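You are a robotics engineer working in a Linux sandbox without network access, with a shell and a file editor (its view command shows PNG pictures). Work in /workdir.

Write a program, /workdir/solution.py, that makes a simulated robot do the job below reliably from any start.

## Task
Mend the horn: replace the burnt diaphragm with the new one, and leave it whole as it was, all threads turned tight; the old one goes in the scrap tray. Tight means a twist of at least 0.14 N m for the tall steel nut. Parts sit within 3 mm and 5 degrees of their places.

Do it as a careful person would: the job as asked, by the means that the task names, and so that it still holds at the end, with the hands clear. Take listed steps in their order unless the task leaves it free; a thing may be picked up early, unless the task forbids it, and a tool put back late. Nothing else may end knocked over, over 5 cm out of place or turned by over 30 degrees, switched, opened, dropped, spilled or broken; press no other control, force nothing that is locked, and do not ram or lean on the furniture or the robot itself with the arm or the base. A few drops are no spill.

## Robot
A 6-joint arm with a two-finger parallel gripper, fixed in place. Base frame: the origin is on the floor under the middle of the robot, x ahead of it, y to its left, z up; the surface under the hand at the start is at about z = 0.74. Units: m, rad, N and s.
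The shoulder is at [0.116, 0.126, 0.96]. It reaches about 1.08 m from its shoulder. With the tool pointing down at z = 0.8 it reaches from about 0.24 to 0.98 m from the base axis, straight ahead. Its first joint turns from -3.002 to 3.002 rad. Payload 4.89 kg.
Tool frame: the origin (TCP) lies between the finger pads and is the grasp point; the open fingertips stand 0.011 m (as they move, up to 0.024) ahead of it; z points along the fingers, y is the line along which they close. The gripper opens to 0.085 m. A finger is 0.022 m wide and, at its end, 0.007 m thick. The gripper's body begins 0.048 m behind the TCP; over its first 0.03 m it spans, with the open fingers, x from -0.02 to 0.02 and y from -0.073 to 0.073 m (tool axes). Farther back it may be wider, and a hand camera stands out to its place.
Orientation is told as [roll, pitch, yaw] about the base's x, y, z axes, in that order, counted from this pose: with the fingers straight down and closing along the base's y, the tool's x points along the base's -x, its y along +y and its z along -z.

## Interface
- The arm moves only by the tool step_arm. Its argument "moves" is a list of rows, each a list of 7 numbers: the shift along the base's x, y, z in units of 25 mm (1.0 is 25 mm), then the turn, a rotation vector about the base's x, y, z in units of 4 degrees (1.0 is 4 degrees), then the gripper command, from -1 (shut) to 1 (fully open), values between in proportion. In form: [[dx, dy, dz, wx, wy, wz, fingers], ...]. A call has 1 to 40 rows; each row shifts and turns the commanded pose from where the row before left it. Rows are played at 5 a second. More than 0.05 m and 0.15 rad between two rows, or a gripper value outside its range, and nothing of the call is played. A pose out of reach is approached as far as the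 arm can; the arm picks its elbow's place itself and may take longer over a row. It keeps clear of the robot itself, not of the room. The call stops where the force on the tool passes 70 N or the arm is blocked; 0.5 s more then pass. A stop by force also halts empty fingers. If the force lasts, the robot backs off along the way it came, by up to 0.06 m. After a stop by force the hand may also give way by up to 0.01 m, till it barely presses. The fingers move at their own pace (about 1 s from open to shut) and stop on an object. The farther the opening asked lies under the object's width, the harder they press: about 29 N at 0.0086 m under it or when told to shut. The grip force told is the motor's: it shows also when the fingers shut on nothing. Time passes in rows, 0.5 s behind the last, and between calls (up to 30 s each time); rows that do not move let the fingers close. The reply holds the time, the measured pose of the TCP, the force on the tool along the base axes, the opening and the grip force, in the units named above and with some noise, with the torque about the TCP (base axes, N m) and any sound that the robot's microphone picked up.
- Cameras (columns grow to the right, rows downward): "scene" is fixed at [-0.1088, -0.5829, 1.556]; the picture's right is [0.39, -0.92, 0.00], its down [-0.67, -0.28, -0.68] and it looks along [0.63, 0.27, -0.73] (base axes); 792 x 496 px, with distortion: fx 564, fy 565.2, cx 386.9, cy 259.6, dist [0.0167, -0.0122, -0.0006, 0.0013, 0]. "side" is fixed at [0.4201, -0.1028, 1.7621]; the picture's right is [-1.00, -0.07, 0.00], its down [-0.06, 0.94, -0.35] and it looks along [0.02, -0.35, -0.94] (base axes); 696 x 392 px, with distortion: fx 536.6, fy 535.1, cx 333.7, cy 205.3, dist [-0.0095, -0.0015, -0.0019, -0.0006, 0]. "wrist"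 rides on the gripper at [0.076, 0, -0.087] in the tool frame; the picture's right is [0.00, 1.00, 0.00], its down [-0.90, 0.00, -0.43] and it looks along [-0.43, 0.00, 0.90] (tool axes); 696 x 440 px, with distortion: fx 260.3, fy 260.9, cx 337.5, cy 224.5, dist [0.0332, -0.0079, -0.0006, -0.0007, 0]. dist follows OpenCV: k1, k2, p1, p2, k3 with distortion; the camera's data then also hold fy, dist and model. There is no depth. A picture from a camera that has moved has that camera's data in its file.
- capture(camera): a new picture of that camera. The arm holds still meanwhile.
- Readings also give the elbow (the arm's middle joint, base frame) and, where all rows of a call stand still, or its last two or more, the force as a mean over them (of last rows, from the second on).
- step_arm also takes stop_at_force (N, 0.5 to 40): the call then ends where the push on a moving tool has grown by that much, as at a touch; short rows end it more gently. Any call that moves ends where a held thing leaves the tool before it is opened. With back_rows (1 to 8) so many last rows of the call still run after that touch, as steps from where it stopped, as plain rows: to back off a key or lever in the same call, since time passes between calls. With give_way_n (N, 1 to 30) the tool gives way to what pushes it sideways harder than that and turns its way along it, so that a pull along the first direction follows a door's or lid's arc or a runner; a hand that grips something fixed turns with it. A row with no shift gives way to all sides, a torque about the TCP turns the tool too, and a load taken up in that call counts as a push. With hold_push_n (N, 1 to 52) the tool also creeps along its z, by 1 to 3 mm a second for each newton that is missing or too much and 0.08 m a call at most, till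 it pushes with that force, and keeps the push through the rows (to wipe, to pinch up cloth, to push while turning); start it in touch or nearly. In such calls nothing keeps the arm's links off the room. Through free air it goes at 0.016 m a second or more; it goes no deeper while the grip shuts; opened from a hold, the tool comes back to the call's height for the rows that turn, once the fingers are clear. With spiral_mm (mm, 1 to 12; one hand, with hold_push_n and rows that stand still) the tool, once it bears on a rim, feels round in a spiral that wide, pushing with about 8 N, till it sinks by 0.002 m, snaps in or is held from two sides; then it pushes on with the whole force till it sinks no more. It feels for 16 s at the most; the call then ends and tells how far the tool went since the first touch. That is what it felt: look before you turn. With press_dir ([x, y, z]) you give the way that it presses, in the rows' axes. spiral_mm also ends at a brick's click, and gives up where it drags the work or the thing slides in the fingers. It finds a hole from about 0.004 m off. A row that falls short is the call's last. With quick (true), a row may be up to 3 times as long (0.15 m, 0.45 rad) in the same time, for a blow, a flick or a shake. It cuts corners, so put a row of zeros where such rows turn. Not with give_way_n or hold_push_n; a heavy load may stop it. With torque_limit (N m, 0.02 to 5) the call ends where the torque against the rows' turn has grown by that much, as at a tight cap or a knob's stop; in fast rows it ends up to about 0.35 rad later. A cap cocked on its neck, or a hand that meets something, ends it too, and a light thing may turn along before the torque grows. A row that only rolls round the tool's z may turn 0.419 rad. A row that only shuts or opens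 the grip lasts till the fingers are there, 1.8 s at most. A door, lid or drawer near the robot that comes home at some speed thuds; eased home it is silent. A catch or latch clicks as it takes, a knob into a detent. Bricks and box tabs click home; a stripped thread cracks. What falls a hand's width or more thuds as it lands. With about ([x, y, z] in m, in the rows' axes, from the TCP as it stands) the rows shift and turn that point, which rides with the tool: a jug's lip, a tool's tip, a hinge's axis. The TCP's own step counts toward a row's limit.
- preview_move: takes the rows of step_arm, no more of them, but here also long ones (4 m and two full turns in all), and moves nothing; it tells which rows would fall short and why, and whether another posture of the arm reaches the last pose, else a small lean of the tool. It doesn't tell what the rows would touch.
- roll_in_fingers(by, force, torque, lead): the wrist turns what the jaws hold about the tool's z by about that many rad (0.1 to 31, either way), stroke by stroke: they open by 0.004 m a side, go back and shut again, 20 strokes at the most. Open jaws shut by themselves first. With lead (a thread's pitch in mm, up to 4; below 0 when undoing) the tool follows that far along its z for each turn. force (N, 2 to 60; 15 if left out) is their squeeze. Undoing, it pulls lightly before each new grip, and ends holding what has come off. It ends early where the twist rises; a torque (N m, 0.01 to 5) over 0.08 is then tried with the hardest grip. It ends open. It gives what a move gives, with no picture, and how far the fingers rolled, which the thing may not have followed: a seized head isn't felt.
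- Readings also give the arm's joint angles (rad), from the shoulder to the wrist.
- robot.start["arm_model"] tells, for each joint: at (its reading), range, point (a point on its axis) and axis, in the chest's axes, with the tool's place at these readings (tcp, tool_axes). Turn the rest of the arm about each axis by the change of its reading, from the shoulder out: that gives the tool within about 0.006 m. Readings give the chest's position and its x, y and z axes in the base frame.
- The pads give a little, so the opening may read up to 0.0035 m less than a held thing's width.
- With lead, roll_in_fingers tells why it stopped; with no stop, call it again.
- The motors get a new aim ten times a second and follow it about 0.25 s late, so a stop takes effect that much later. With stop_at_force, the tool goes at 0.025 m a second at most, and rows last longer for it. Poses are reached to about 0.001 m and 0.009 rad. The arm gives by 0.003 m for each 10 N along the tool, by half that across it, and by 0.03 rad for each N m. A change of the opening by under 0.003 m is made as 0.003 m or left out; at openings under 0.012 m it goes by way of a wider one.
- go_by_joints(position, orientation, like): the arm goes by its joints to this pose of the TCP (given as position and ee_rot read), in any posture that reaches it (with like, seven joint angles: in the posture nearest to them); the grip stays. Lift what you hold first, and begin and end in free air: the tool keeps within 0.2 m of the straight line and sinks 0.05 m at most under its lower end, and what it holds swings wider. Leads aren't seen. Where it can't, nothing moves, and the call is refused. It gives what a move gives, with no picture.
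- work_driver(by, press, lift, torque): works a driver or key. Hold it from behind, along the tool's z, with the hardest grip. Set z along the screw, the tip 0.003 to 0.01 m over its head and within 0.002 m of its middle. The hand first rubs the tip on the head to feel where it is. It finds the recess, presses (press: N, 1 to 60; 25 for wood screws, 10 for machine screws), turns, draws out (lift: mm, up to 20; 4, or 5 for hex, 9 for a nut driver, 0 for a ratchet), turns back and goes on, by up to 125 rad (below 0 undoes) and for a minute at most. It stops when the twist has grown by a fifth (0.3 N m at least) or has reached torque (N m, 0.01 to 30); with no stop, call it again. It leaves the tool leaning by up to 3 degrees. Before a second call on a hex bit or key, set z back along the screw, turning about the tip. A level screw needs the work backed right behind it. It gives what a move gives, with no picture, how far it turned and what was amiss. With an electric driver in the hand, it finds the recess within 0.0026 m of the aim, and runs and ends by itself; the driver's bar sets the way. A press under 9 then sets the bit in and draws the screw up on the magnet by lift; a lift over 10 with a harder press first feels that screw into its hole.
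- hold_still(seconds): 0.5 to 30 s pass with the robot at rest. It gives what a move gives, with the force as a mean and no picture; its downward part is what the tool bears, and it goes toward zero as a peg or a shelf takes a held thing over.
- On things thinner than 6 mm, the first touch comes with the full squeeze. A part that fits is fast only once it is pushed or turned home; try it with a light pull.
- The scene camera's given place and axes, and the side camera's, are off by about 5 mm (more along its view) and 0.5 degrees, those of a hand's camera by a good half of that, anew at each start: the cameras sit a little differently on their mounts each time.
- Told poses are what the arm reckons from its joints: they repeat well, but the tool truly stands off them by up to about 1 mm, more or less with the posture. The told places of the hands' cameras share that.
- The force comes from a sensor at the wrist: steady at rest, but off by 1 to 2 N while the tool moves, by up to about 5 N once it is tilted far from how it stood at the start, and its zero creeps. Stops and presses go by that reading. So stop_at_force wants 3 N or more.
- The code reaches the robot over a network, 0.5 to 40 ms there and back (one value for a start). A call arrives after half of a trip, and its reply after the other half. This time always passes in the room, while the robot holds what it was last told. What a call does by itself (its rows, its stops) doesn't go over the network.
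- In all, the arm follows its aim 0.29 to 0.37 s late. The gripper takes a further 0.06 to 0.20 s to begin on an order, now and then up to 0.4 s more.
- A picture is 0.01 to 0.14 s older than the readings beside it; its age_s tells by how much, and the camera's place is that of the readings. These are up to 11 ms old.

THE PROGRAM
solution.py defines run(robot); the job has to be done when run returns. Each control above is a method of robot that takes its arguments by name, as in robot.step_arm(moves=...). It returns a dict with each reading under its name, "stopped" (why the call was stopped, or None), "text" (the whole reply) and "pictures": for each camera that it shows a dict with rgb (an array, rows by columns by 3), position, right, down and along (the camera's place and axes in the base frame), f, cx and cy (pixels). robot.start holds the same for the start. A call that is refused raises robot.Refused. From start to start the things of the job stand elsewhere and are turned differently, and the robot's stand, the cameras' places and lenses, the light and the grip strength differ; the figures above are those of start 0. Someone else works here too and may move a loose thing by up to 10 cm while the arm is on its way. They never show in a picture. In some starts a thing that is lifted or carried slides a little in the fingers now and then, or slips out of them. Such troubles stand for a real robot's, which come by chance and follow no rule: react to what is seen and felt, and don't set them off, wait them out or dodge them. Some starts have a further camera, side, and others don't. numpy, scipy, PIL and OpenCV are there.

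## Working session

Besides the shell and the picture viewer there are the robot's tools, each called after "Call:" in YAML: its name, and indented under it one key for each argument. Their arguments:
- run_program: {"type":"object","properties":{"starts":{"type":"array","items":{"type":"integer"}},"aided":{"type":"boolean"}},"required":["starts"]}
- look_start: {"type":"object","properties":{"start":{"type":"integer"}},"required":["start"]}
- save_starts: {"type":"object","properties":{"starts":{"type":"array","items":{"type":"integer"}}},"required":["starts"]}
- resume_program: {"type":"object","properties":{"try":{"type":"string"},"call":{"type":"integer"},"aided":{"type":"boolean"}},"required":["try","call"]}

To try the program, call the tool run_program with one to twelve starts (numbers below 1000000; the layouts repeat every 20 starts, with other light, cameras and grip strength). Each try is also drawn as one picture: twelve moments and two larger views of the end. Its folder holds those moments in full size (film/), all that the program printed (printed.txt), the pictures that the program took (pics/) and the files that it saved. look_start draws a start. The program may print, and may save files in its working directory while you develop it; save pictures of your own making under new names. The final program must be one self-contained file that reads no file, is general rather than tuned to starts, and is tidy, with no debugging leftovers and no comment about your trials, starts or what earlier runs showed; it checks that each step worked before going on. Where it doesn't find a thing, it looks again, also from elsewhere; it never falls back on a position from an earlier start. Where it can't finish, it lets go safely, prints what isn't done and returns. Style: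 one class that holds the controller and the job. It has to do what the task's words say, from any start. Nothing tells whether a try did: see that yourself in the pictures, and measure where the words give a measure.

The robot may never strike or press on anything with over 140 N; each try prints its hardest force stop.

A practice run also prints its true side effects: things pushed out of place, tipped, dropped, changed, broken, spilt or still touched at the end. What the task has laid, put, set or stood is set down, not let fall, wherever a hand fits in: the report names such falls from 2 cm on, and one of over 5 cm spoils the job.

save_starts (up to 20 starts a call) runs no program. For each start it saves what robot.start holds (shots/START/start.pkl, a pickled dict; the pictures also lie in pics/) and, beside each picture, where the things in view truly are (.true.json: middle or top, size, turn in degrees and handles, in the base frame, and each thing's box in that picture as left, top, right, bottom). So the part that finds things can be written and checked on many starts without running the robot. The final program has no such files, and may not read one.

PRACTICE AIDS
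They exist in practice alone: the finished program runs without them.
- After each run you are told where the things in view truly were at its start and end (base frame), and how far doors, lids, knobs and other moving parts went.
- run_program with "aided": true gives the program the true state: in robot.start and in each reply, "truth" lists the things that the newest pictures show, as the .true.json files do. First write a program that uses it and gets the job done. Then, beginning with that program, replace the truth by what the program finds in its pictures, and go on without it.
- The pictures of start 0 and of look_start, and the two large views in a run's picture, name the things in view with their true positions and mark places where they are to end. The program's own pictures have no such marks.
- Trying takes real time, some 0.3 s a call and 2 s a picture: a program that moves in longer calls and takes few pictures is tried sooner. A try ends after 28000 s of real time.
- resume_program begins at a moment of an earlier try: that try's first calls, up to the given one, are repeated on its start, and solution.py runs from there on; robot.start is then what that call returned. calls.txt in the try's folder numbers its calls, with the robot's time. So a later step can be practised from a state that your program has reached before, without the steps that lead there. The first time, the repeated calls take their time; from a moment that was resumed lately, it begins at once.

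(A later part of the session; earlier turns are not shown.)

View /workdir/dev/a.png

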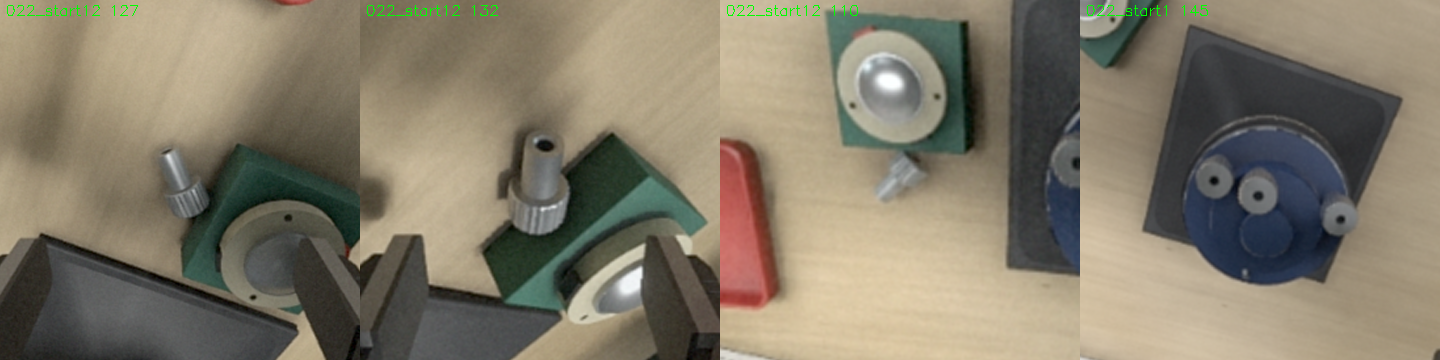

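```bash
cd /workdir && wc -l dev/sol.py && sed -n 1,420p dev/sol.py
```

```text
1284 dev/sol.py
"""Mends the horn: swaps its burnt diaphragm for the new one and closes it again.

Poses are 4 x 4 matrices in the base frame. The hand's frame has its origin at the
TCP, z pointing back along the fingers, y along their closing and the camera on its
-x side. A part's frame has its origin under its middle and z up. The horn's frame
lies on its top plate, with the red mark on the -x side. Units: m, rad, N.
"""
from functools import partial
from types import SimpleNamespace as Record

import cv2
import numpy as np
from numpy.linalg import inv, norm
from scipy.ndimage import binary_dilation, gaussian_filter1d
from scipy.spatial.transform import Rotation


def frame(x=0.0, y=0.0, z=0.0, yaw=0.0, lean=(0.0, 0.0)):
    pose = np.eye(4)
    pose[:3, :3] = Rotation.from_euler('xyz', [*lean, yaw]).as_matrix()
    pose[:3, 3] = x, y, z
    return pose


def nudged(pose, change, axes):
    """The pose shifted and turned about its origin by six numbers along the axes."""
    result = pose.copy()
    result[:3, :3] = Rotation.from_rotvec(axes @ change[3:]).as_matrix() @ pose[:3, :3]
    result[:3, 3] += axes @ change[:3]
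    return result


def apply(pose, points):
    return points @ pose[:3, :3].T + pose[:3, 3]


def wrap(angle):
    return (angle + np.pi) % (2 * np.pi) - np.pi


def heading(pose):
    return np.arctan2(pose[1, 0], pose[0, 0])


def tilt(pose):
    return np.arccos(np.clip(pose[2, 2], -1, 1))


def apart(a, b):
    """The level distance between two poses."""
    return norm(a[:2, 3] - b[:2, 3])


def angle_between(a, b):
    return Rotation.from_matrix(a[:3, :3].T @ b[:3, :3]).magnitude()


def fingertip(width):
    """How far the fingertips stand ahead of the TCP at that opening."""
    return np.interp(width, [0.02, 0.03, 0.056, 0.085], [0.024, 0.0234, 0.0196, 0.011])


def circle(radius, z, x=0.0, y=0.0, dark=0):
    """Edge points: place, tangent, and 1 where the inside is darker (-1: brighter)."""
    count = int(np.clip(radius * 2000, 12, 80))
    c, s = np.cos(np.arange(count) * 2 * np.pi / count), np.sin(np.arange(count) * 2 * np.pi / count)
    one = np.ones(count)
    return np.c_[x + radius * c, y + radius * s, z * one, -s, c, 0 * one, dark * one]


def line(start, end, count, dark=0):
    way = np.subtract(end, start)
    return np.c_[np.linspace(start, end, count), np.tile([*way / norm(way), dark], (count, 1))]


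def square(half, z):
    corners = [(half, -half, z), (half, half, z), (-half, half, z), (-half, -half, z)]
    return np.vstack([line(corners[k - 1], corners[k], 26, 1)[1:-1] for k in range(4)])


BENCH = 0.74
PLATE = 0.105                       # the horn's top plate over the bench
TRAY = np.array([0.11, 0.138])      # the sides of the tray's patch of red
TRAY_FLOOR = 0.004
CRUISE = 0.215                      # the TCP's height over the bench at which a held part clears the horn
HIGH = 0.31                         # and the one at which it clears everything
STUDS = [(0.042 * np.cos(a), 0.042 * np.sin(a)) for a in np.radians([0, 120, 240])]
PINS = [(0.024 * np.cos(a), 0.024 * np.sin(a)) for a in np.radians([60, 270])]
PITCH = 0.0008
THREAD = 0.005                      # how far a nut runs down its stud
TIGHT = 0.22                        # N m, with a good margin over the 0.14 asked for
WRIST = np.array([0, 0, 0.242])     # the middle of the wrist in the hand's frame
CELL, CELLS = 0.005, 181            # the floor plan's grid
ROLL = 2.85                         # how far the last joint is used to either side

# A kind of thing. edges: see circle. solids: upright cylinders (x, y, radius, foot, top).
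# paint: places of a known colour. core: the radius of its patch of colour, and middle: that
# patch's height over its origin. turns: its symmetry (0: round). rests: the pitches at which
# it can lie, with the middle's height then. grasp: the TCP's height over its origin. opening,
# squeeze, widths: the fingers before and in the grip, and what they then may read. catch: the
# height over its seat at which it rests on the pins or studs when it misses them. play: how
# far over its seat it may seem to be when it is home.
NUT = Record(
    edges=np.vstack([circle(0.0094, 0.033), circle(0.0094, 0.019), circle(0.006, 0),
                     circle(0.0025, 0.033, dark=1), circle(0.0028, 0, dark=1)]),
    solids=[(0, 0, 0.006, 0, 0.02), (0, 0, 0.0094, 0.019, 0.033)],
    paint={'grey': circle(0.006, 0.033)}, radius=0.01, core=0.011, middle=0.02, turns=0,
    rests=[(0, 0.02), (np.pi / 2, 0.00925), (-np.pi / 2, 0.00925), (np.pi, 0.013)],
    grasp=0.045, opening=0.026, squeeze=0, widths=(0.016, 0.022), catch=0.003, play=0.002)
COVER = Record(
    edges=np.vstack([circle(0.0515, 0.0045), circle(0.015, 0.038), circle(0.033, 0.022)]
                    + [circle(0.003, 0.005, x, y) for x, y in STUDS]),
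    solids=[(0, 0, 0.0515, 0, 0.0045), (0, 0, 0.033, 0, 0.022), (0, 0, 0.015, 0, 0.038)],
    paint={'blue': circle(0.025, 0.022)[::3]}, radius=0.052, core=0.05, middle=0.008, turns=3,
    rests=[(0, 0.008)],
    grasp=0.0485, opening=0.046, squeeze=0, widths=(0.027, 0.033), catch=0.013, play=0.001)
RING = Record(
    edges=np.vstack([circle(0.028, 0.01), circle(0.028, 0), circle(0.019, 0.01), circle(0.019, 0)]),
    solids=[(0, 0, 0.028, 0, 0.01)],
    paint={'orange': circle(0.0235, 0.005)[::2]}, radius=0.028, core=0.038, middle=0.005, turns=0,
    rests=[(0, 0.005)],
    grasp=0.023, opening=0.068, squeeze=0.046, widths=(0.044, 0.059), catch=0.007, play=0.005)
DIAPHRAGM = Record(
    edges=np.vstack([circle(0.028, 0.008), circle(0.028, 0), circle(0.018, 0.008), circle(0.018, 0)]
                    + [circle(0.0017, z, x, y, dark=1) for x, y in PINS for z in (0, 0.008)]
                    + [line((-0.03, y, 0.002), (-0.03, y, 0.007), 4) for y in (-0.0055, 0.0055)]),
    solids=[(0, 0, 0.028, 0, 0.008), (0, 0, 0.014, 0, 0.011), (0, 0, 0.008, 0, 0.014)],
    paint={}, mark=line((-0.029, -0.004, 0.007), (-0.029, 0.004, 0.007), 5),
    radius=0.03, core=0.018, middle=0.008, turns=1, rests=[(0, 0.011), (np.pi, 0.007)],
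    grasp=0.0218, opening=0.068, squeeze=0.052, widths=(0.053, 0.059), catch=0.0065, play=0.0025)
HORN = Record(
    edges=np.vstack([square(0.0849, -0.0981), circle(0.052, 0), circle(0.0163, 0, dark=-1),
                     circle(0.018, 0, dark=1), circle(0.0045, 0, x=-0.036)]),
    solids=[(0, 0, 0.052, -0.035, 0)], paint={}, mark=circle(0.003, 0, x=-0.036))
# The height of the horn's square flare over the bench, by the distance from its axis.
FLARE = ([0.02, 0.04, 0.05, 0.06, 0.07, 0.085, 0.088], [0.07, 0.033, 0.023, 0.017, 0.011, 0.006, 0])

# How far a fit may go from its guess: along x, y, z, then about them.
LEVEL = np.array([0.005, 0.005, 0, 0, 0, 0.1])
FREE = np.array([0.005, 0.005, 0.005, 0.1, 0.1, 0.1])
LOOSE = np.array([0.005, 0.005, 0.01, 0.3, 0.3, 0.3])
STEADY = np.array([0.003, 0.0005, 0, 0, 0, 0.05])
SLID = np.array([0.003, 0.0005, 0.003, 0, 0.1, 0.05])
MOUNT = np.array([0.003, 0.003, 0.005, 0.006, 0.006, 0.006])


class HornMender:
    """The arm, its cameras and the job. A step that fails raises RuntimeError and is tried again."""

    def __init__(self, robot):
        self.robot = robot
        self.read(robot.start)
        self.aim = self.hand.copy()
        self.opening = 0.085
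        model = robot.start['arm_model']
        self.axis = np.array(model['point'][0][:2])
        self.sidestep = (np.array(model['tcp'][:2]) - self.axis) @ model['axis'][1][:2]
        self.wood = None            # the bench's colour
        self.mount = np.eye(4)      # correction to the hand camera's told pose
        self.bench = BENCH
        self.horn = None
        self.floor_plan = None
        self.tray = None
        self.held = None
        self.in_hand = None         # the held part's pose in the hand's frame
        self.askew = False          # whether it is held otherwise than it needs to be for fitting
        self.foiled = []            # poses of the hand at which a grasp has failed
        self.nuts = [self.part(f'nut {n + 1}', NUT, 'steel', frame(x, y, 0.005))
                     for n, (x, y) in enumerate(STUDS)]
        self.cover = self.part('the cover', COVER, 'blue', frame())
        self.ring = self.part('the damping ring', RING, 'orange', frame(z=0.008))
        self.burnt = self.part('the burnt diaphragm', DIAPHRAGM, 'dark', frame())
        self.spare = self.part('the new diaphragm', DIAPHRAGM, 'steel', frame(), fitted=False)
        self.parts = [*self.nuts, self.cover, self.ring, self.burnt, self.spare]

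    @staticmethod
    def part(name, kind, colour, seat, fitted=True):
        return Record(name=name, kind=kind, colour=colour, seat=seat, fitted=fitted, pose=None, lost=not fitted)

    # ---------------------------------------------------------------- the arm

    def read(self, reply):
        self.hand = frame(*reply['position'], reply['ee_rot'][2], reply['ee_rot'][:2])
        self.joints = reply['joint angles']
        self.force = np.array(reply['force'])
        self.twist = reply['wrist_torque'][2]
        self.width = reply['grip_width']
        self.grip = reply['grip_force']

    def play(self, poses, **options):
        """Goes through the poses, a row each. Returns why the arm stopped, or None."""
        fingers = float(np.clip(self.opening / 0.0425 - 1, -1, 1))
        for first in range(0, len(poses), 40):
            rows, last = [], self.aim
            for pose in poses[first:first + 40]:
                # The arm rounds each row, so each takes up what the one before left over.
                shift = (pose[:3, 3] - last[:3, 3]).round(4)
                turn = Rotation.from_matrix(pose[:3, :3] @ last[:3, :3].T).as_rotvec().round(3)
                rows.append([*(shift / 0.025).tolist(), *(np.degrees(turn) / 4).tolist(), fingers])
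                last = nudged(last, np.r_[shift, turn], np.eye(3))
            reply = self.robot.step_arm(moves=rows, **options)
            self.read(reply)
            self.aim = self.hand.copy() if reply['stopped'] else last
            if self.held:
                self.held.pose = self.hand @ self.in_hand
                if not self.gripping(self.held):
                    self.lose()
            if reply['stopped']:
                return reply['stopped']
        return None

    def gripping(self, part):
        least, most = part.kind.widths
        return least < self.width < most and self.grip > 0.6

    def lose(self):
        part, self.held = self.held, None
        part.lost = True
        raise RuntimeError(f'{part.name} has left the fingers')

    def easy_yaw(self, pose):
        """The hand's yaw at that place with the last joint in the middle of its range."""
        x, y = apply(pose, WRIST)[:2] - self.axis
        return np.arctan2(y, x) - np.arcsin(np.clip(self.sidestep / np.hypot(x, y), -1, 1))

    def roll(self, pose):
        """The last joint's angle at that pose of the hand."""
        x, y, _ = frame(yaw=self.easy_yaw(pose))[:3, 1] @ pose[:3, :3]
        return np.arctan2(-x, y)

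    def path(self, goal, stride):
        """Poses on the straight way to the goal, turning the way that the last joint allows."""
        shift = goal[:3, 3] - self.aim[:3, 3]
        yaw = self.easy_yaw(goal) - self.roll(goal) - self.easy_yaw(self.aim) + self.roll(self.aim)
        lean = Rotation.from_matrix((frame(yaw=-yaw) @ goal)[:3, :3] @ self.aim[:3, :3].T).as_rotvec()
        count = int(max(norm(shift) / stride, (abs(yaw) + norm(lean)) / 0.14)) + 1
        poses = []
        for share in np.arange(1, count + 1) / count:
            pose = nudged(self.aim, share * np.r_[shift, lean], np.eye(3))
            poses.append(nudged(pose, np.r_[np.zeros(5), share * yaw], np.eye(3)))
        return poses

    def move(self, goal, stride=0.035):
        """A move through free air, ending at rest."""
        poses = self.path(goal, stride)
        stopped = self.play(poses + poses[-1:] * 2)
        if stopped:
            raise RuntimeError(stopped)

    def rise(self, height, stride=0.01):
        self.move(frame(z=height) @ self.aim, stride)

    def travel(self, goal):
        """Moves to the goal, over the horn's top if it is not close by, and feels its way down."""
        height = max(self.aim[2, 3], goal[2, 3])
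        if apart(goal, self.aim) > 0.02 or angle_between(goal, self.aim) > 0.3:
            height = max(self.bench + CRUISE, goal[2, 3])
        if self.aim[2, 3] < height - 0.002:
            self.rise(height - self.aim[2, 3], 0.025)
        self.move(frame(z=height - goal[2, 3]) @ goal)
        if height > goal[2, 3] and self.lower(height - goal[2, 3], 6, 0.01):
            self.rise(height - self.aim[2, 3])
            raise RuntimeError('the hand met something on its way down')
        if norm((self.hand - goal)[:3, 3]) > 0.0012 or abs(self.hand - goal).max() > 0.015:
            self.aim = self.hand.copy()
            self.move(goal)

    def settle(self, goal, hang):
        """Corrects the aim till the point that hangs so far under the TCP is truly in place."""
        tip = np.array([0, 0, -hang])
        self.move(goal)
        for _ in range(3):
            x, y, _ = apply(goal, tip) - apply(self.hand, tip)
            if np.hypot(x, y) < 0.00035:
                return
            self.move(frame(0.6 * x, 0.6 * y) @ self.aim)

    def feel(self, goal, force=3.0, stride=0.0015):
        """Goes toward the goal till it meets something. Tells whether it did."""
        aim = self.aim
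        stopped = self.play(self.path(goal, stride), stop_at_force=force) or ''
        if 'force' not in stopped and 'blocked' not in stopped:
            return False
        way = (goal - aim)[:3, 3]
        self.aim = frame(*way * ((self.hand - aim)[:3, 3] @ way) / (way @ way)) @ aim
        return True

    def lower(self, depth, force=3.0, stride=0.0015):
        return self.feel(frame(z=-depth) @ self.aim, force, stride)

    def fingers(self, opening):
        self.opening = opening
        self.play([self.aim])

    def spin(self, angle, rate=0.41, climb=0.0, **options):
        """Rolls the hand about its own axis (above 0 undoes a nut). Returns the stop and the angle made."""
        count = int(np.ceil(abs(angle) / rate))
        before = self.joints[-1]
        stopped = self.play([self.aim @ frame(z=share * climb, yaw=share * angle)
                             for share in np.arange(1, count + 1) / count], **options)
        return stopped, before - self.joints[-1]

    # ---------------------------------------------------------------- pictures

    def look(self, camera='wrist'):
        return self.view(self.robot.capture(camera=camera)['pictures'][camera], camera)

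    def view(self, picture, camera):
        told = frame(*picture['position'])
        told[:3, :3] = Rotation.from_matrix(
            np.array([picture['right'], picture['down'], picture['along']]).T).as_matrix()
        rgb = picture['rgb'].astype(np.float32)
        logs = np.log(cv2.GaussianBlur(rgb, (0, 0), 0.8) + 6)
        red, blue = logs[..., 0] - logs[..., 1], logs[..., 2] - logs[..., 1]
        light = logs[..., 1] - np.median(logs[..., 1])
        colours = {
            'blue': (blue > 0.17) & (blue - red > 0.3),
            'orange': (red > 0.38) & (blue < -0.45),
            'red': np.clip((red - 0.2) / 0.25, 0, 1) * (blue > -0.42),
            'grey': (abs(red) < 0.18) & (abs(blue) < 0.24),
            'steel': np.exp(-((blue - red) / 0.22) ** 2 - ((blue + red) / 0.4) ** 2) * np.clip(light / 1.5 + 1, 0, 1),
            'dark': np.clip(-light - 0.3, 0, 1),
        }
        return Record(rgb=rgb, logs=logs, red=red, blue=blue, colours=colours, told=told,
                      on_hand=camera == 'wrist', hand=self.hand, width=self.width,
                      focus=np.array([picture['f'], picture.get('fy', picture['f'])]),
                      middle=np.array([picture['cx'], picture['cy']]),
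                      dist=picture.get('dist', [0] * 5))

    def camera(self, view):
        return view.told @ self.mount if view.on_hand else view.told

    def project(self, view, points):
        local = apply(inv(self.camera(view)), points)
        x, y = np.moveaxis(local[..., :2] / np.maximum(local[..., 2:], 1e-3), -1, 0)
        k1, k2, p1, p2, k3 = view.dist
        r2 = np.minimum(x * x + y * y, 3)
        radial = 1 + r2 * (k1 + r2 * (k2 + r2 * k3))
        bent = np.stack([x * radial + 2 * p1 * x * y + p2 * (r2 + 2 * x * x),
                         y * radial + p1 * (r2 + 2 * y * y) + 2 * p2 * x * y], -1)
        return bent * view.focus + view.middle

    @staticmethod
    def sample(image, pixels):
        """The image's values at the pixels; 0 outside it."""
        flat = np.clip(pixels, -9, 9999).astype(np.float32).reshape(-1, pixels.shape[-2], 2)
        values = cv2.remap(image.astype(np.float32, copy=False), flat, None, cv2.INTER_LINEAR)
        return values.reshape(pixels.shape[:-1] + image.shape[2:])

    @staticmethod
    def grid(middle, reach, pitch):
        """Points on a level square around a point."""
        steps = np.arange(-round(reach / pitch), round(reach / pitch) + 1) * pitch
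        x, y = np.meshgrid(steps, steps, indexing='ij')
        return np.stack([x, y, 0 * x], -1) + middle

    @staticmethod
    def behind(points, eye, solids, margin):
        """Which points the solids hide from the eye."""
        hidden = np.zeros(len(points), bool)
        ray = eye - points + 1e-12
        for x, y, radius, foot, top in solids:
            ends = (np.array([[foot - margin], [top + margin]]) - points[:, 2]) / ray[:, 2]
            near, far = np.maximum(ends.min(0), 0), np.minimum(ends.max(0), 1)
            out = points[:, :2] - (x, y)
            along = np.clip(-(out * ray[:, :2]).sum(1) / (ray[:, :2] ** 2).sum(1), near, far)
            hidden |= (far > near) & (norm(out + along[:, None] * ray[:, :2], axis=1) < radius + margin)
        return hidden

    def behind_hand(self, view, points):
        """Which points the gripper hides from its camera."""
        local = apply(inv(view.hand), points)
        ray = apply(inv(view.hand), self.camera(view)[:3, 3]) - local + 1e-12
        tip, gap = -fingertip(view.width), view.width / 2
        boxes = [(0.022, -0.075, 0.075, 0.038, 0.1)]
        for x, near, far, foot, top in [(0.012, gap, gap + 0.008, tip - 0.001, 0.02),
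                                        (0.016, gap + 0.003, gap + 0.022, tip + 0.015, 0.05),
                                        (0.022, gap - 0.002, 0.077, tip + 0.034, 0.06)]:
            boxes += [(x, near, far, foot, top), (x, -far, -near, foot, top)]
        hidden = np.zeros(len(points), bool)
        for x, left, right, foot, top in boxes:
            a, b = ((-x, left, foot) - local) / ray, ((x, right, top) - local) / ray
            hidden |= np.maximum(np.minimum(a, b).max(1), 0) < np.minimum(np.maximum(a, b).min(1), 1)
        return hidden

    def in_sight(self, view, points, others=()):
        """Which points are in the picture and hidden by neither the hand nor the other things."""
        pixels = self.project(view, points)
        seen = (pixels > 4).all(1) & (pixels < np.array(view.rgb.shape[1::-1]) - 5).all(1)
        if view.on_hand:
            seen &= ~self.behind_hand(view, points)
        eye = self.camera(view)[:3, 3]
        for kind, pose in others:
            seen &= ~self.behind(apply(inv(pose), points), apply(inv(pose), eye), kind.solids, 0.0015)
        return seen

    def edges_in_sight(self, view, kind, pose, others=()):
        eye = apply(inv(pose), self.camera(view)[:3, 3])
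        edges, off_axis = [kind.edges], np.hypot(*eye[:2]) + 1e-9
        for _, _, radius, foot, top in kind.solids * (kind is NUT):
            for angle in np.arctan2(eye[1], eye[0]) + np.arccos(min(radius / off_axis, 1)) * np.array([-1, 1]):
                x, y = radius * np.cos(angle), radius * np.sin(angle)
                edges.append(line((x, y, foot), (x, y, top), int(700 * (top - foot) * off_axis / norm(eye)) + 2)[1:-1])
        edges = np.vstack(edges)
        edges = edges[~self.behind(edges[:, :3], eye, kind.solids, -0.00015)]
        return edges[self.in_sight(view, apply(pose, edges[:, :3]), others)]

    def outline(self, view, points, tangents):
        """The pixels of edge points and the edges' normals there."""
        pixels = self.project(view, points)
        along = self.project(view, points + 1e-4 * tangents) - pixels
        along /= norm(along, axis=-1, keepdims=True) + 1e-9
        return pixels, along[..., ::-1] * (-1, 1)

    def edge_score(self, view, pixels, normals, dark):
        """0 to 1 for each point: how clearly the picture has an edge there that runs that way."""
        if not hasattr(view, 'slopes'):
            view.slopes = [cv2.Sobel(view.logs, -1, 1 - k, k) / 8 for k in (0, 1)]
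        dx, dy = (self.sample(slope, pixels) for slope in view.slopes)
        across = dx * normals[..., :1] + dy * normals[..., 1:]
```

```bash
cd /workdir && sed -n 420,860p dev/sol.py
```

```text
        across = dx * normals[..., :1] + dy * normals[..., 1:]
        along = dx * normals[..., 1:] - dy * normals[..., :1]
        strength = np.maximum(norm(across, axis=-1) - 1.5 * norm(along, axis=-1), 0)
        strength *= dark * across.sum(-1) >= 0
        return strength / (strength + 0.03)

    def rate(self, view, paint, poses, edges):
        """For each pose, how well the edges and the colours agree with the picture."""
        def place(points):
            return np.einsum('kij,nj->kni', poses[:, :3, :3], points[:, :3])
        origins = poses[:, None, :3, 3]
        pixels, normals = self.outline(view, place(edges) + origins, place(edges[:, 3:6]))
        shape = self.edge_score(view, pixels, normals, edges[:, 6]).mean(1)
        colour = np.ones(len(poses))
        for name, points in paint.items():
            colour *= self.sample(view.colours[name], self.project(view, place(points) + origins)).mean(1)
        return shape, colour

    def best_of(self, view, kind, poses, most=999):
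        """Which of the like poses agrees best with the picture, going by so many edge points at most."""
        poses = np.array(poses)
        edges = self.edges_in_sight(view, kind, poses[len(poses) // 2])
        if len(edges) < 10:
            return Record(pose=poses[len(poses) // 2], score=0.0)
        paint = {**kind.paint, 'red': kind.mark} if hasattr(kind, 'mark') else kind.paint
        shape, colour = self.rate(view, paint, poses, edges[::len(edges) // most + 1])
        scores = shape * (0.5 + colour)
        return Record(pose=poses[scores.argmax()], score=scores.max())

    def nearest_edges(self, view, pixels, normals, dark, reach):
        """The picture's edges within reach along the normals, and their strengths."""
        steps = np.arange(-reach - 2, reach + 2.1, 0.5)
        lines = pixels[:, None] + steps[:, None] * normals[:, None]
        aside = (normals[:, ::-1] * (0.8, -0.8))[:, None]
        profile = np.mean([self.sample(view.rgb, lines + k * aside) for k in (-1, 0, 1)], 0)
        slope = 2 * gaussian_filter1d(profile, 1.3, axis=1, order=1)
        size = norm(slope, axis=2) * (dark[:, None] * slope.sum(2) >= 0)
        left, middle, right = size[:, :-2], size[:, 1:-1], size[:, 2:]
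        peaks = middle * ((middle >= left) & (middle > right) & (abs(steps[1:-1]) <= reach))
        best = (np.arange(len(pixels)), (peaks * np.exp(-0.5 * (steps[1:-1] / reach) ** 2)).argmax(1))
        bend = np.minimum(left[best] - 2 * middle[best] + right[best], -1e-6)
        offset = steps[1:-1][best[1]] + np.clip(0.25 * (left[best] - right[best]) / bend, -0.5, 0.5)
        return pixels + offset[:, None] * normals, peaks[best]

    def fit(self, views, kind, guess, spread, others=(), reaches=(4, 2.5, 1.5, 1.5), axes=np.eye(3),
            calibrate=False):
        """Draws the kind's edges onto the pictures' edges; with calibrate, by the camera's mount too.

        Returns the pose, how well its edges and colours agree, and the share of them in sight.
        """
        spread = np.r_[spread, MOUNT * calibrate]
        free = np.flatnonzero(spread)
        change, mount = np.zeros(12), self.mount

        def placed(change):
            self.mount = mount @ nudged(np.eye(4), change[6:], np.eye(3))
            return nudged(guess, change[:6], axes)

        def misses(change):
            pose = placed(change)
            return np.concatenate([((self.project(view, apply(pose, points)) - found) * normals).sum(1)
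                                   for view, points, found, normals, _ in matches])

        for reach in reaches:
            pose, matches = placed(change), []
            for view in views:
                edges = self.edges_in_sight(view, kind, pose, others)
                if len(edges):
                    pixels, normals = self.outline(view, apply(pose, edges[:, :3]), edges[:, 3:6] @ pose[:3, :3].T)
                    found, strength = self.nearest_edges(view, pixels, normals, edges[:, 6], reach)
                    matches.append((view, edges[:, :3], found, normals, strength))
            if not matches:
                return Record(pose=pose, shape=0.0, colour=0.0, seen=0.0)
            strength = np.concatenate([match[4] for match in matches])
            miss = misses(change)
            slopes = np.array([misses(change + 1e-5 * np.eye(12)[k]) - miss for k in free]).T / 1e-5
            step, prior = np.zeros(len(free)), spread[free] ** -2
            for _ in range(5):
                weight = 4 * strength ** 2 / (strength ** 2 + 25) / (1 + (4 * (miss + slopes @ step) / reach) ** 2)
                step = -np.linalg.solve(slopes.T @ (slopes * weight[:, None]) + np.diag(prior),
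                                        slopes.T @ (weight * miss) + prior * change[free])
            change[free] += step
        return self.judge(views, kind, placed(change), others)

    def judge(self, views, kind, pose, others):
        shapes, colours = [], []
        for view in views:
            edges = self.edges_in_sight(view, kind, pose, others)
            if len(edges):
                pixels, normals = self.outline(view, apply(pose, edges[:, :3]), edges[:, 3:6] @ pose[:3, :3].T)
                shapes.extend(self.edge_score(view, pixels, normals, edges[:, 6]))
            for name, points in kind.paint.items():
                points = apply(pose, points[:, :3])
                points = points[self.in_sight(view, points, others)]
                if len(points):
                    colours.extend(self.sample(view.colours[name], self.project(view, points)))
        return Record(pose=pose, shape=np.mean(shapes or 0.0), colour=np.mean(colours or 1.0),
                      seen=len(shapes) / len(views) / len(kind.edges))

    @staticmethod
    def good(found):
        return found.shape > 0.45 and found.colour > 0.5 and found.seen > 0.12

    def blobs(self, view, colour, middle, reach, pitch):
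        """Patches of a colour on the level of the middle: their area, centre and least box."""
        points = self.grid(middle, reach, pitch)
        mask = self.sample(view.colours[colour], self.project(view, points)) > 0.5
        if self.held:
            mask[mask] = self.in_sight(view, points[mask], [(self.held.kind, self.held.pose)])
        mask = cv2.morphologyEx(mask.astype(np.uint8), cv2.MORPH_CLOSE, np.ones((3, 3)))
        patches = []
        for contour in cv2.findContours(mask, cv2.RETR_EXTERNAL, cv2.CHAIN_APPROX_SIMPLE)[0]:
            (column, row), sides, _ = cv2.minAreaRect(contour)
            patches.append(Record(area=cv2.contourArea(contour) * pitch ** 2, sides=np.sort(sides) * pitch,
                                  centre=points[0, 0] + pitch * np.array([row, column, 0])))
        return patches

    # ---------------------------------------------------------------- finding the horn

    def over(self, point, height, back=0.0, yaw=None):
        """The hand's pose over a point; back moves it so that the camera comes over the point."""
        pose = frame(point[0], point[1], height)
        yaw = self.easy_yaw(pose) if yaw is None else yaw
        return pose @ frame(yaw=yaw) @ frame(x=back)

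    def others(self, *left_out):
        """The things that may hide something: kind and pose."""
        things = [(part.kind, part.pose) for part in self.parts
                  if part.pose is not None and not part.lost and not any(part is other for other in left_out)]
        return things + [(HORN, self.horn)] * (self.horn is not None and not any(o is HORN for o in left_out))

    def set_horn(self, pose):
        self.horn = pose
        for part in self.parts:
            if part.fitted:
                part.pose = pose @ part.seat

    def horn_shape(self):
        """The horn as one rigid thing with its nuts and cover, so far as they are on it."""
        if not self.cover.fitted:
            return HORN
        edges, solids = [HORN.edges[HORN.edges[:, 2] < 0]], list(HORN.solids)
        for part in (self.cover, *self.nuts):
            if part.fitted:
                edges.append(part.kind.edges + np.r_[part.seat[:3, 3], np.zeros(4)])
                x, y, z = part.seat[:3, 3]
                solids += [(x, y, radius, z + foot, z + top) for _, _, radius, foot, top in part.kind.solids]
        return Record(edges=np.vstack(edges), solids=solids, paint=COVER.paint)

    def fit_horn(self, views, guess, spread=LEVEL, **options):
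        loose = [(part.kind, part.pose) for part in self.parts if not part.fitted and not part.lost]
        inner = [(part.kind, guess @ part.seat) for part in (self.ring, self.burnt, self.spare)
                 if part.fitted and not self.cover.fitted]
        return self.fit(views, self.horn_shape(), guess, spread, loose + inner, **options)

    def blue_spots(self, views):
        """Places that look like the blue cover, the likeliest first."""
        spots = []
        for view in views:
            for patch in self.blobs(view, 'blue', np.array([0.5, 0, self.bench + PLATE + 0.015]), 0.9, 0.003):
                size = abs(np.log(patch.area / 0.0075 + 1e-6))
                if size < 1.2 and patch.sides[0] > 0.4 * patch.sides[1] and 0.3 < norm(patch.centre[:2]) < 1:
                    spots.append((size, patch.centre))
        votes = [size - sum(norm(spot - other) < 0.05 for _, other in spots) for size, spot in spots]
        return [spots[k][1] for k in np.argsort(votes)]

    def lookouts(self):
        """Pictures of the room: those of the start, then new ones from all around."""
        yield [self.view(picture, name) for name, picture in self.robot.start['pictures'].items()]
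        for bearing in (0, 0.6, 1.2, -0.6, -1.2):
            self.travel(self.over((0.52 * np.cos(bearing), 0.52 * np.sin(bearing)), self.bench + 0.42))
            yield [self.look(), self.look('scene')]

    def closed_horn_at(self, spot):
        self.travel(self.over(spot, self.bench + HIGH))
        view = self.look()
        for near in sorted(self.blue_spots([view]), key=lambda near: norm(near - spot))[:1]:
            level = frame(*near[:2], self.bench + PLATE)
            guess = self.best_of(view, self.horn_shape(), [
                frame(x, y) @ level @ frame(yaw=yaw) for x in np.linspace(-0.009, 0.009, 7)
                for y in np.linspace(-0.009, 0.009, 7) for yaw in np.arange(0, 2 * np.pi, 0.06)]).pose
            found = self.fit_horn([view], guess, FREE * (1, 1, 1, 0, 0, 1), reaches=(6, 4, 2.5, 1.5))
            if self.good(found):
                return found.pose
        return None

    def survey(self):
        """Finds the horn, and corrects the hand camera's mount by views from all around it."""
        self.fingers(0.085)
        for views in self.lookouts():
            poses = (self.closed_horn_at(spot) for spot in self.blue_spots(views)[:4])
            horn = next((pose for pose in poses if pose is not None), None)
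            if horn is not None:
                break
        else:
            raise RuntimeError('the horn is nowhere to be seen')
        self.move(self.over(horn[:3, 3], self.bench + HIGH))
        high = self.views_around()
        horn = self.fit_horn(high, horn, FREE * (1, 1, 1, 0, 0, 1), reaches=(6, 4, 2.5, 1.5)).pose

        self.fingers(0.012)
        self.move(frame(*horn[:2, 3], horn[2, 3] + 0.085, heading(self.aim)))
        if not self.lower(0.04):
            raise RuntimeError("the fingertips did not meet the cover's knob")
        plate = self.hand[2, 3] - 0.024 - 0.038
        self.rise(0.012)
        if abs(plate - horn[2, 3]) > 0.012:
            raise RuntimeError("the fingertips met something else than the cover's knob")
        horn[2, 3] = plate
        self.fingers(0.085)
        self.mount = np.eye(4)
        found = self.fit_horn(high + self.views_around(), horn, reaches=(8, 6, 4, 3, 2, 1.5, 1.5), calibrate=True)
        if not self.good(found):
            raise RuntimeError('the views of the horn disagree')
        self.bench = plate - PLATE
        self.set_horn(found.pose)
        self.draw_floor_plan(high)

    def views_around(self):
        views = []
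        for roll in (0, 2.1, -2.1)[::1 if abs(self.joints[-1]) < 1 else -1]:
            self.spin(self.joints[-1] - roll + 1e-3)
            self.play([self.aim] * 2)
            views.append(self.look())
        return views

    def views_over(self, point, height):
        """Views from all around the point, from that height or as much higher as the hand needs to turn."""
        pose = self.over(point, height)
        while any(self.overlap(pose @ frame(yaw=yaw), self.held, self.opening) for yaw in np.linspace(-2.1, 2.1, 15)):
            pose = frame(z=0.01) @ pose
        self.travel(pose)
        return self.views_around()

    def check_horn(self):
        """Measures the horn anew from where the hand is; looks for it if it has been moved."""
        found = self.fit_horn([self.look()], self.horn)
        if self.good(found) and apart(found.pose, self.horn) < 0.003:
            self.set_horn(found.pose)
            return
        self.refind_horn()
        raise RuntimeError('the horn was not where it had been')

    def refind_horn(self):
        for point in self.places_around(self.horn[:3, 3], 0.12):
            views = self.views_over(point, self.bench + HIGH)
            for spot in self.colour_spots(views, 'dark', 0.1, point, 0.2)[:2]:
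                guesses = [self.best_of(view, self.horn_shape(), [
                    frame(spot[0] + x, spot[1] + y, self.horn[2, 3], yaw) for x in np.linspace(-0.02, 0.02, 11)
                    for y in np.linspace(-0.02, 0.02, 11) for yaw in np.arange(-3.14, 3.14, 0.06)], 120) for view in views]
                found = self.fit_horn(views, max(guesses, key=lambda guess: guess.score).pose, reaches=(6, 4, 2.5, 1.5))
                if self.good(found):
                    self.set_horn(found.pose)
                    return
        raise RuntimeError('the horn is nowhere to be seen')

    # ---------------------------------------------------------------- the bench

    def bare(self, view, points):
        """Which points show bare wood, going by the colour that most of the bench has."""
        pixels = self.project(view, points)
        red, blue = self.sample(view.red, pixels), self.sample(view.blue, pixels)
        return (abs(red - self.wood[0]) < 0.07) & (abs(blue - self.wood[1] + 0.04) < 0.13)

    def draw_floor_plan(self, views):
        """Maps the bare bench around the horn, and how high the other things on it may be.

        Small things are taken to be low. What is large and behind the horn is taken to lean back, as the leaflet does.
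        """
        around = apply(self.horn, circle(0.14, -PLATE)[:, :3])
        self.wood = [np.median([self.sample(getattr(view, name), self.project(view, around)) for view in views])
                     for name in ('red', 'blue')]
        cells = self.grid(np.array([0, 0, -PLATE]), CELL * (CELLS // 2), CELL)
        points = apply(self.horn, cells.reshape(-1, 3))
        free = np.any([self.in_sight(view, points) & self.bare(view, points[:, None])[:, 0] for view in views], 0)
        taken = cv2.medianBlur(np.uint8(~free).reshape(CELLS, CELLS), 3) * (abs(cells[..., :2]).max(-1) > 0.095)
        large = binary_dilation(cv2.morphologyEx(taken, cv2.MORPH_OPEN, np.ones((31, 31))), iterations=10, mask=taken)
        behind = np.maximum.accumulate(binary_dilation(large & (cells[..., 0] > 0.12), np.ones((1, 21))))
        heights = np.maximum(np.minimum(1.4 * CELL * behind.cumsum(0), 0.28), 0.025 * taken)
        self.floor_plan = Record(origin=self.horn, points=points, free=free, large=large.ravel(),
                                 tops=self.bench + heights.ravel())

    def cell(self, points):
        """The points' places in the floor plan's lists."""
        steps = apply(inv(self.floor_plan.origin), points)[..., :2] / CELL + CELLS / 2
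        return np.clip(steps, 0, CELLS - 1).astype(int) @ (CELLS, 1)

    def free_spot(self, part):
        """The place on the bare bench nearest the horn that leaves the hand room around the part."""
        points = self.floor_plan.points
        mask = cv2.medianBlur(np.uint8(self.floor_plan.free).reshape(CELLS, CELLS), 3)
        room = cv2.distanceTransform(np.pad(mask, 1), cv2.DIST_L2, 5)[1:-1, 1:-1].ravel() * CELL
        from_horn = norm(points[:, :2] - self.horn[:2, 3], axis=1)
        reach = norm(points[:, :2], axis=1)
        fits = (room > part.kind.radius + 0.025) & (from_horn > 0.17) & (reach > 0.36) & (reach < 0.88)
        for other in self.parts:
            if other is not part and not other.fitted and not other.lost:
                gap = 0.035 if other.kind is part.kind is NUT else 0.05
                fits &= norm(points[:, :2] - other.pose[:2, 3], axis=1) > other.kind.radius + part.kind.radius + gap
        if not fits.any():
            raise RuntimeError(f'there is no room on the bench for {part.name}')
        cost = from_horn - 3 * np.minimum(room, 0.075 + part.kind.radius / 2) + 0.3 * reach
        return points[fits][np.argmin(cost[fits])]

    def tray_spots(self, view):
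        """Places that look like the middle of the red tray, the likeliest first."""
        patches = self.blobs(view, 'red', np.array([0.5, 0, self.bench + 0.014]), 0.9, 0.003)
        misfits = [abs(patch.sides - TRAY).max() + 0.1 * (patch.area < 0.75 * patch.sides.prod()) for patch in patches]
        return [np.r_[patches[k].centre[:2], self.bench + TRAY_FLOOR] for k in np.argsort(misfits) if misfits[k] < 0.025]

    def tray_near(self, spot, height):
        """The middle of the tray's floor, once it is seen from right over it, or None."""
        for _ in range(3):
            self.travel(self.over(spot, self.bench + height, 0.045))
            spots = [other for other in self.tray_spots(self.look()) if norm(other - spot) < 0.15]
            if not spots:
                return None
            shift, spot = norm(spots[0] - spot), spots[0]
            if shift < 0.025:
                return spot
        return None

    def find_tray(self):
        """Looks for the tray where it was last seen, then all around."""
        def spots():
            if self.tray is not None:
                yield from ((self.tray, CRUISE), (self.tray, HIGH))
            for views in self.lookouts():
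                yield from ((spot, HIGH) for view in views for spot in self.tray_spots(view))
        trays = (self.tray_near(spot, height) for spot, height in spots())
        self.tray = next((tray for tray in trays if tray is not None), None)
        if self.tray is None:
            raise RuntimeError('the scrap tray is nowhere to be seen')

    def places_around(self, middle, reach):
        """The middle, then places to either side of it and nearer the robot, to look from."""
        out = middle[:2] / norm(middle[:2])
        aside = np.array([-out[1], out[0]])
        places = [middle[:2] + reach * way for way in (0 * out, -aside - out / 3, aside - out / 3, -0.8 * out)]
        return [place * np.clip(norm(place), 0.36, 0.8) / norm(place) for place in places]

    # ---------------------------------------------------------------- finding parts

    def colour_spots(self, views, colour, core, middle, reach, others=()):
        """Places on the bench or the horn that are a patch of the colour in every view that shows them."""
        patches = []
        for view in views:
            size = core * view.focus[0] / (view.told[2, 3] - self.bench)
            image = view.colours[colour].astype(np.float32)
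            patches.append(cv2.GaussianBlur(image, (0, 0), 0.5 * size) - cv2.GaussianBlur(image, (0, 0), 1.5 * size))
        points, scores = [], []
        for level in np.arange(0.008, 0.15, 0.008):
            grid = self.grid(np.r_[middle[:2], self.bench + level], reach, 0.003)
            values = np.stack([self.sample(patch, self.project(view, grid)) for view, patch in zip(views, patches)], -1)
            keep = ((values > 0.02).sum(-1) > 1) & ~self.floor_plan.large[self.cell(grid)]
            keep &= (level < 0.05) | (norm(grid[..., :2] - self.horn[:2, 3], axis=-1) < 0.09)
            points.append(grid[keep])
            scores.append(values[keep])
        points, scores = np.vstack(points), np.vstack(scores)
        seen = np.stack([self.in_sight(view, points, others) for view in views], -1)
        scores = np.where(seen, scores, 1).min(1) * (seen.sum(1) > 1) * (1 + seen.all(1) / 2)
        spots = []
        while len(spots) < 6 and scores.max(initial=0) > 0.02:
            spots.append(points[scores.argmax()])
            scores[norm((points - spots[-1]) * (1, 1, 0.3), axis=1) < 1.5 * core] = 0
        return spots

    def measure(self, views, part, guess, spread=LEVEL, **options):
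        """The fit of the part near the guess."""
        on_horn = guess[2, 3] > self.horn[2, 3] - 0.01
        others = [(kind, pose) for kind, pose in self.others(part)
                  if apart(pose, guess) > kind.solids[0][2] or pose[2, 3] > guess[2, 3] + 0.004]
        others = [thing for thing in others if not (on_horn and thing[0] is HORN)]
        if not part.kind.turns and abs(guess[2, 2]) > 0.99:
            spread = spread * (1, 1, 1, 1, 1, 0)
        found = self.fit(views, part.kind, guess, spread, others, **options)
        return self.turned(views, part.kind, found, spread, np.pi / max(part.kind.turns, 1), others=others)

    def turned(self, views, kind, found, spread, most, **options):
        """The fit, or a better one with the thing turned about its axis by so much at the most."""
        if not kind.turns or found.shape < 0.35:
            return found
        poses = [found.pose @ frame(yaw=yaw) for yaw in np.arange(-most, most, 0.02)]
        guess = max((self.best_of(view, kind, poses) for view in views), key=lambda one: one.score).pose
        again = self.fit(views, kind, guess, spread, reaches=(2.5, 1.5, 1.5), **options)
        return max(found, again, key=lambda one: one.shape)

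    def measure_anyhow(self, views, part, spot):
        """The best fit of the part with its middle near the spot, whichever way it is turned."""
        kind, guesses = part.kind, []
        pixel = (views[0].told[2, 3] - spot[2]) / views[0].focus[0]
        for pitch in np.linspace(0, np.pi, 9)[:5 if kind is RING else 9]:
            count = round(16 * np.sin(pitch)) + 1
            shifts = self.grid(0, 0.003 + kind.core / (4 if count > 1 else 2), max(1.3 * pixel, kind.core / 16)).reshape(-1, 3)
            for yaw in np.arange(count) * 2 * np.pi / count:
                poses = np.tile(frame(*spot, yaw, (0, pitch)) @ frame(z=-kind.middle), (len(shifts), 1, 1))
                poses[:, :3, 3] += shifts
                bests = [self.best_of(view, kind, poses, 48) for view in views]
                score = sum(best.score for best in bests) + 1e-9
                guesses.append(Record(pose=poses[0].copy(), score=score * (1.15 if pitch == 0 else 1)))
                guesses[-1].pose[:3, 3] += sum(best.score * (best.pose - poses[0])[:3, 3] for best in bests) / score
        guesses.sort(key=lambda guess: -guess.score)
        return max((self.measure(views, part, guess.pose, LOOSE, reaches=(4, 2.5, 1.5, 1.5)) for guess in guesses[:4]),
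                   key=lambda found: found.shape)

    @staticmethod
    def middle(kind, pose):
        return apply(pose, np.array([0, 0, kind.middle]))

    def sightings(self, part, point, height, reach):
        """Looks at the point from all around. Returns the fits of the part there, the likeliest first.

        What lies where the bench was bare is the likelier.
        """
        views = self.views_over(point, height)
        known = [(other.kind, other.pose) for other in self.parts if other.kind is part.kind and not other.lost]
        fits = []
        for spot in self.colour_spots(views, part.colour, part.kind.core, point, reach, known):
            found = self.measure_anyhow(views, part, spot)
            middle = self.middle(part.kind, found.pose)
            if found.colour > 0.5 and all(norm(middle - self.middle(*thing)) > 0.014 for thing in known):
                found.merit = found.shape + 0.2 * self.floor_plan.free[self.cell(middle)]
                fits.append(found)
                if found.shape > 0.65:
                    break
        return sorted(fits, key=lambda found: -found.merit)

    def at_rest(self, kind, pose):
        """The pose, set right if it is nearly one in which the kind rests on a level top."""
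        middle = self.middle(kind, pose)
        for pitch, height in kind.rests:
            if abs(tilt(pose) - pitch) < 0.002 / kind.radius:
                if abs(middle[2] - self.bench - height) < 0.0025:
                    middle[2] = self.bench + height
                turn = (pitch - tilt(pose)) * frame(yaw=np.arctan2(pose[1, 2], pose[0, 2]))[:3, 1]
                pose = nudged(pose, np.r_[0, 0, 0, turn], np.eye(3))
                return frame(*middle - self.middle(kind, pose)) @ pose
        return pose

    def search(self, part):
        """Looks for a part that is not where it was thought to be: from high up, then from close by."""
```

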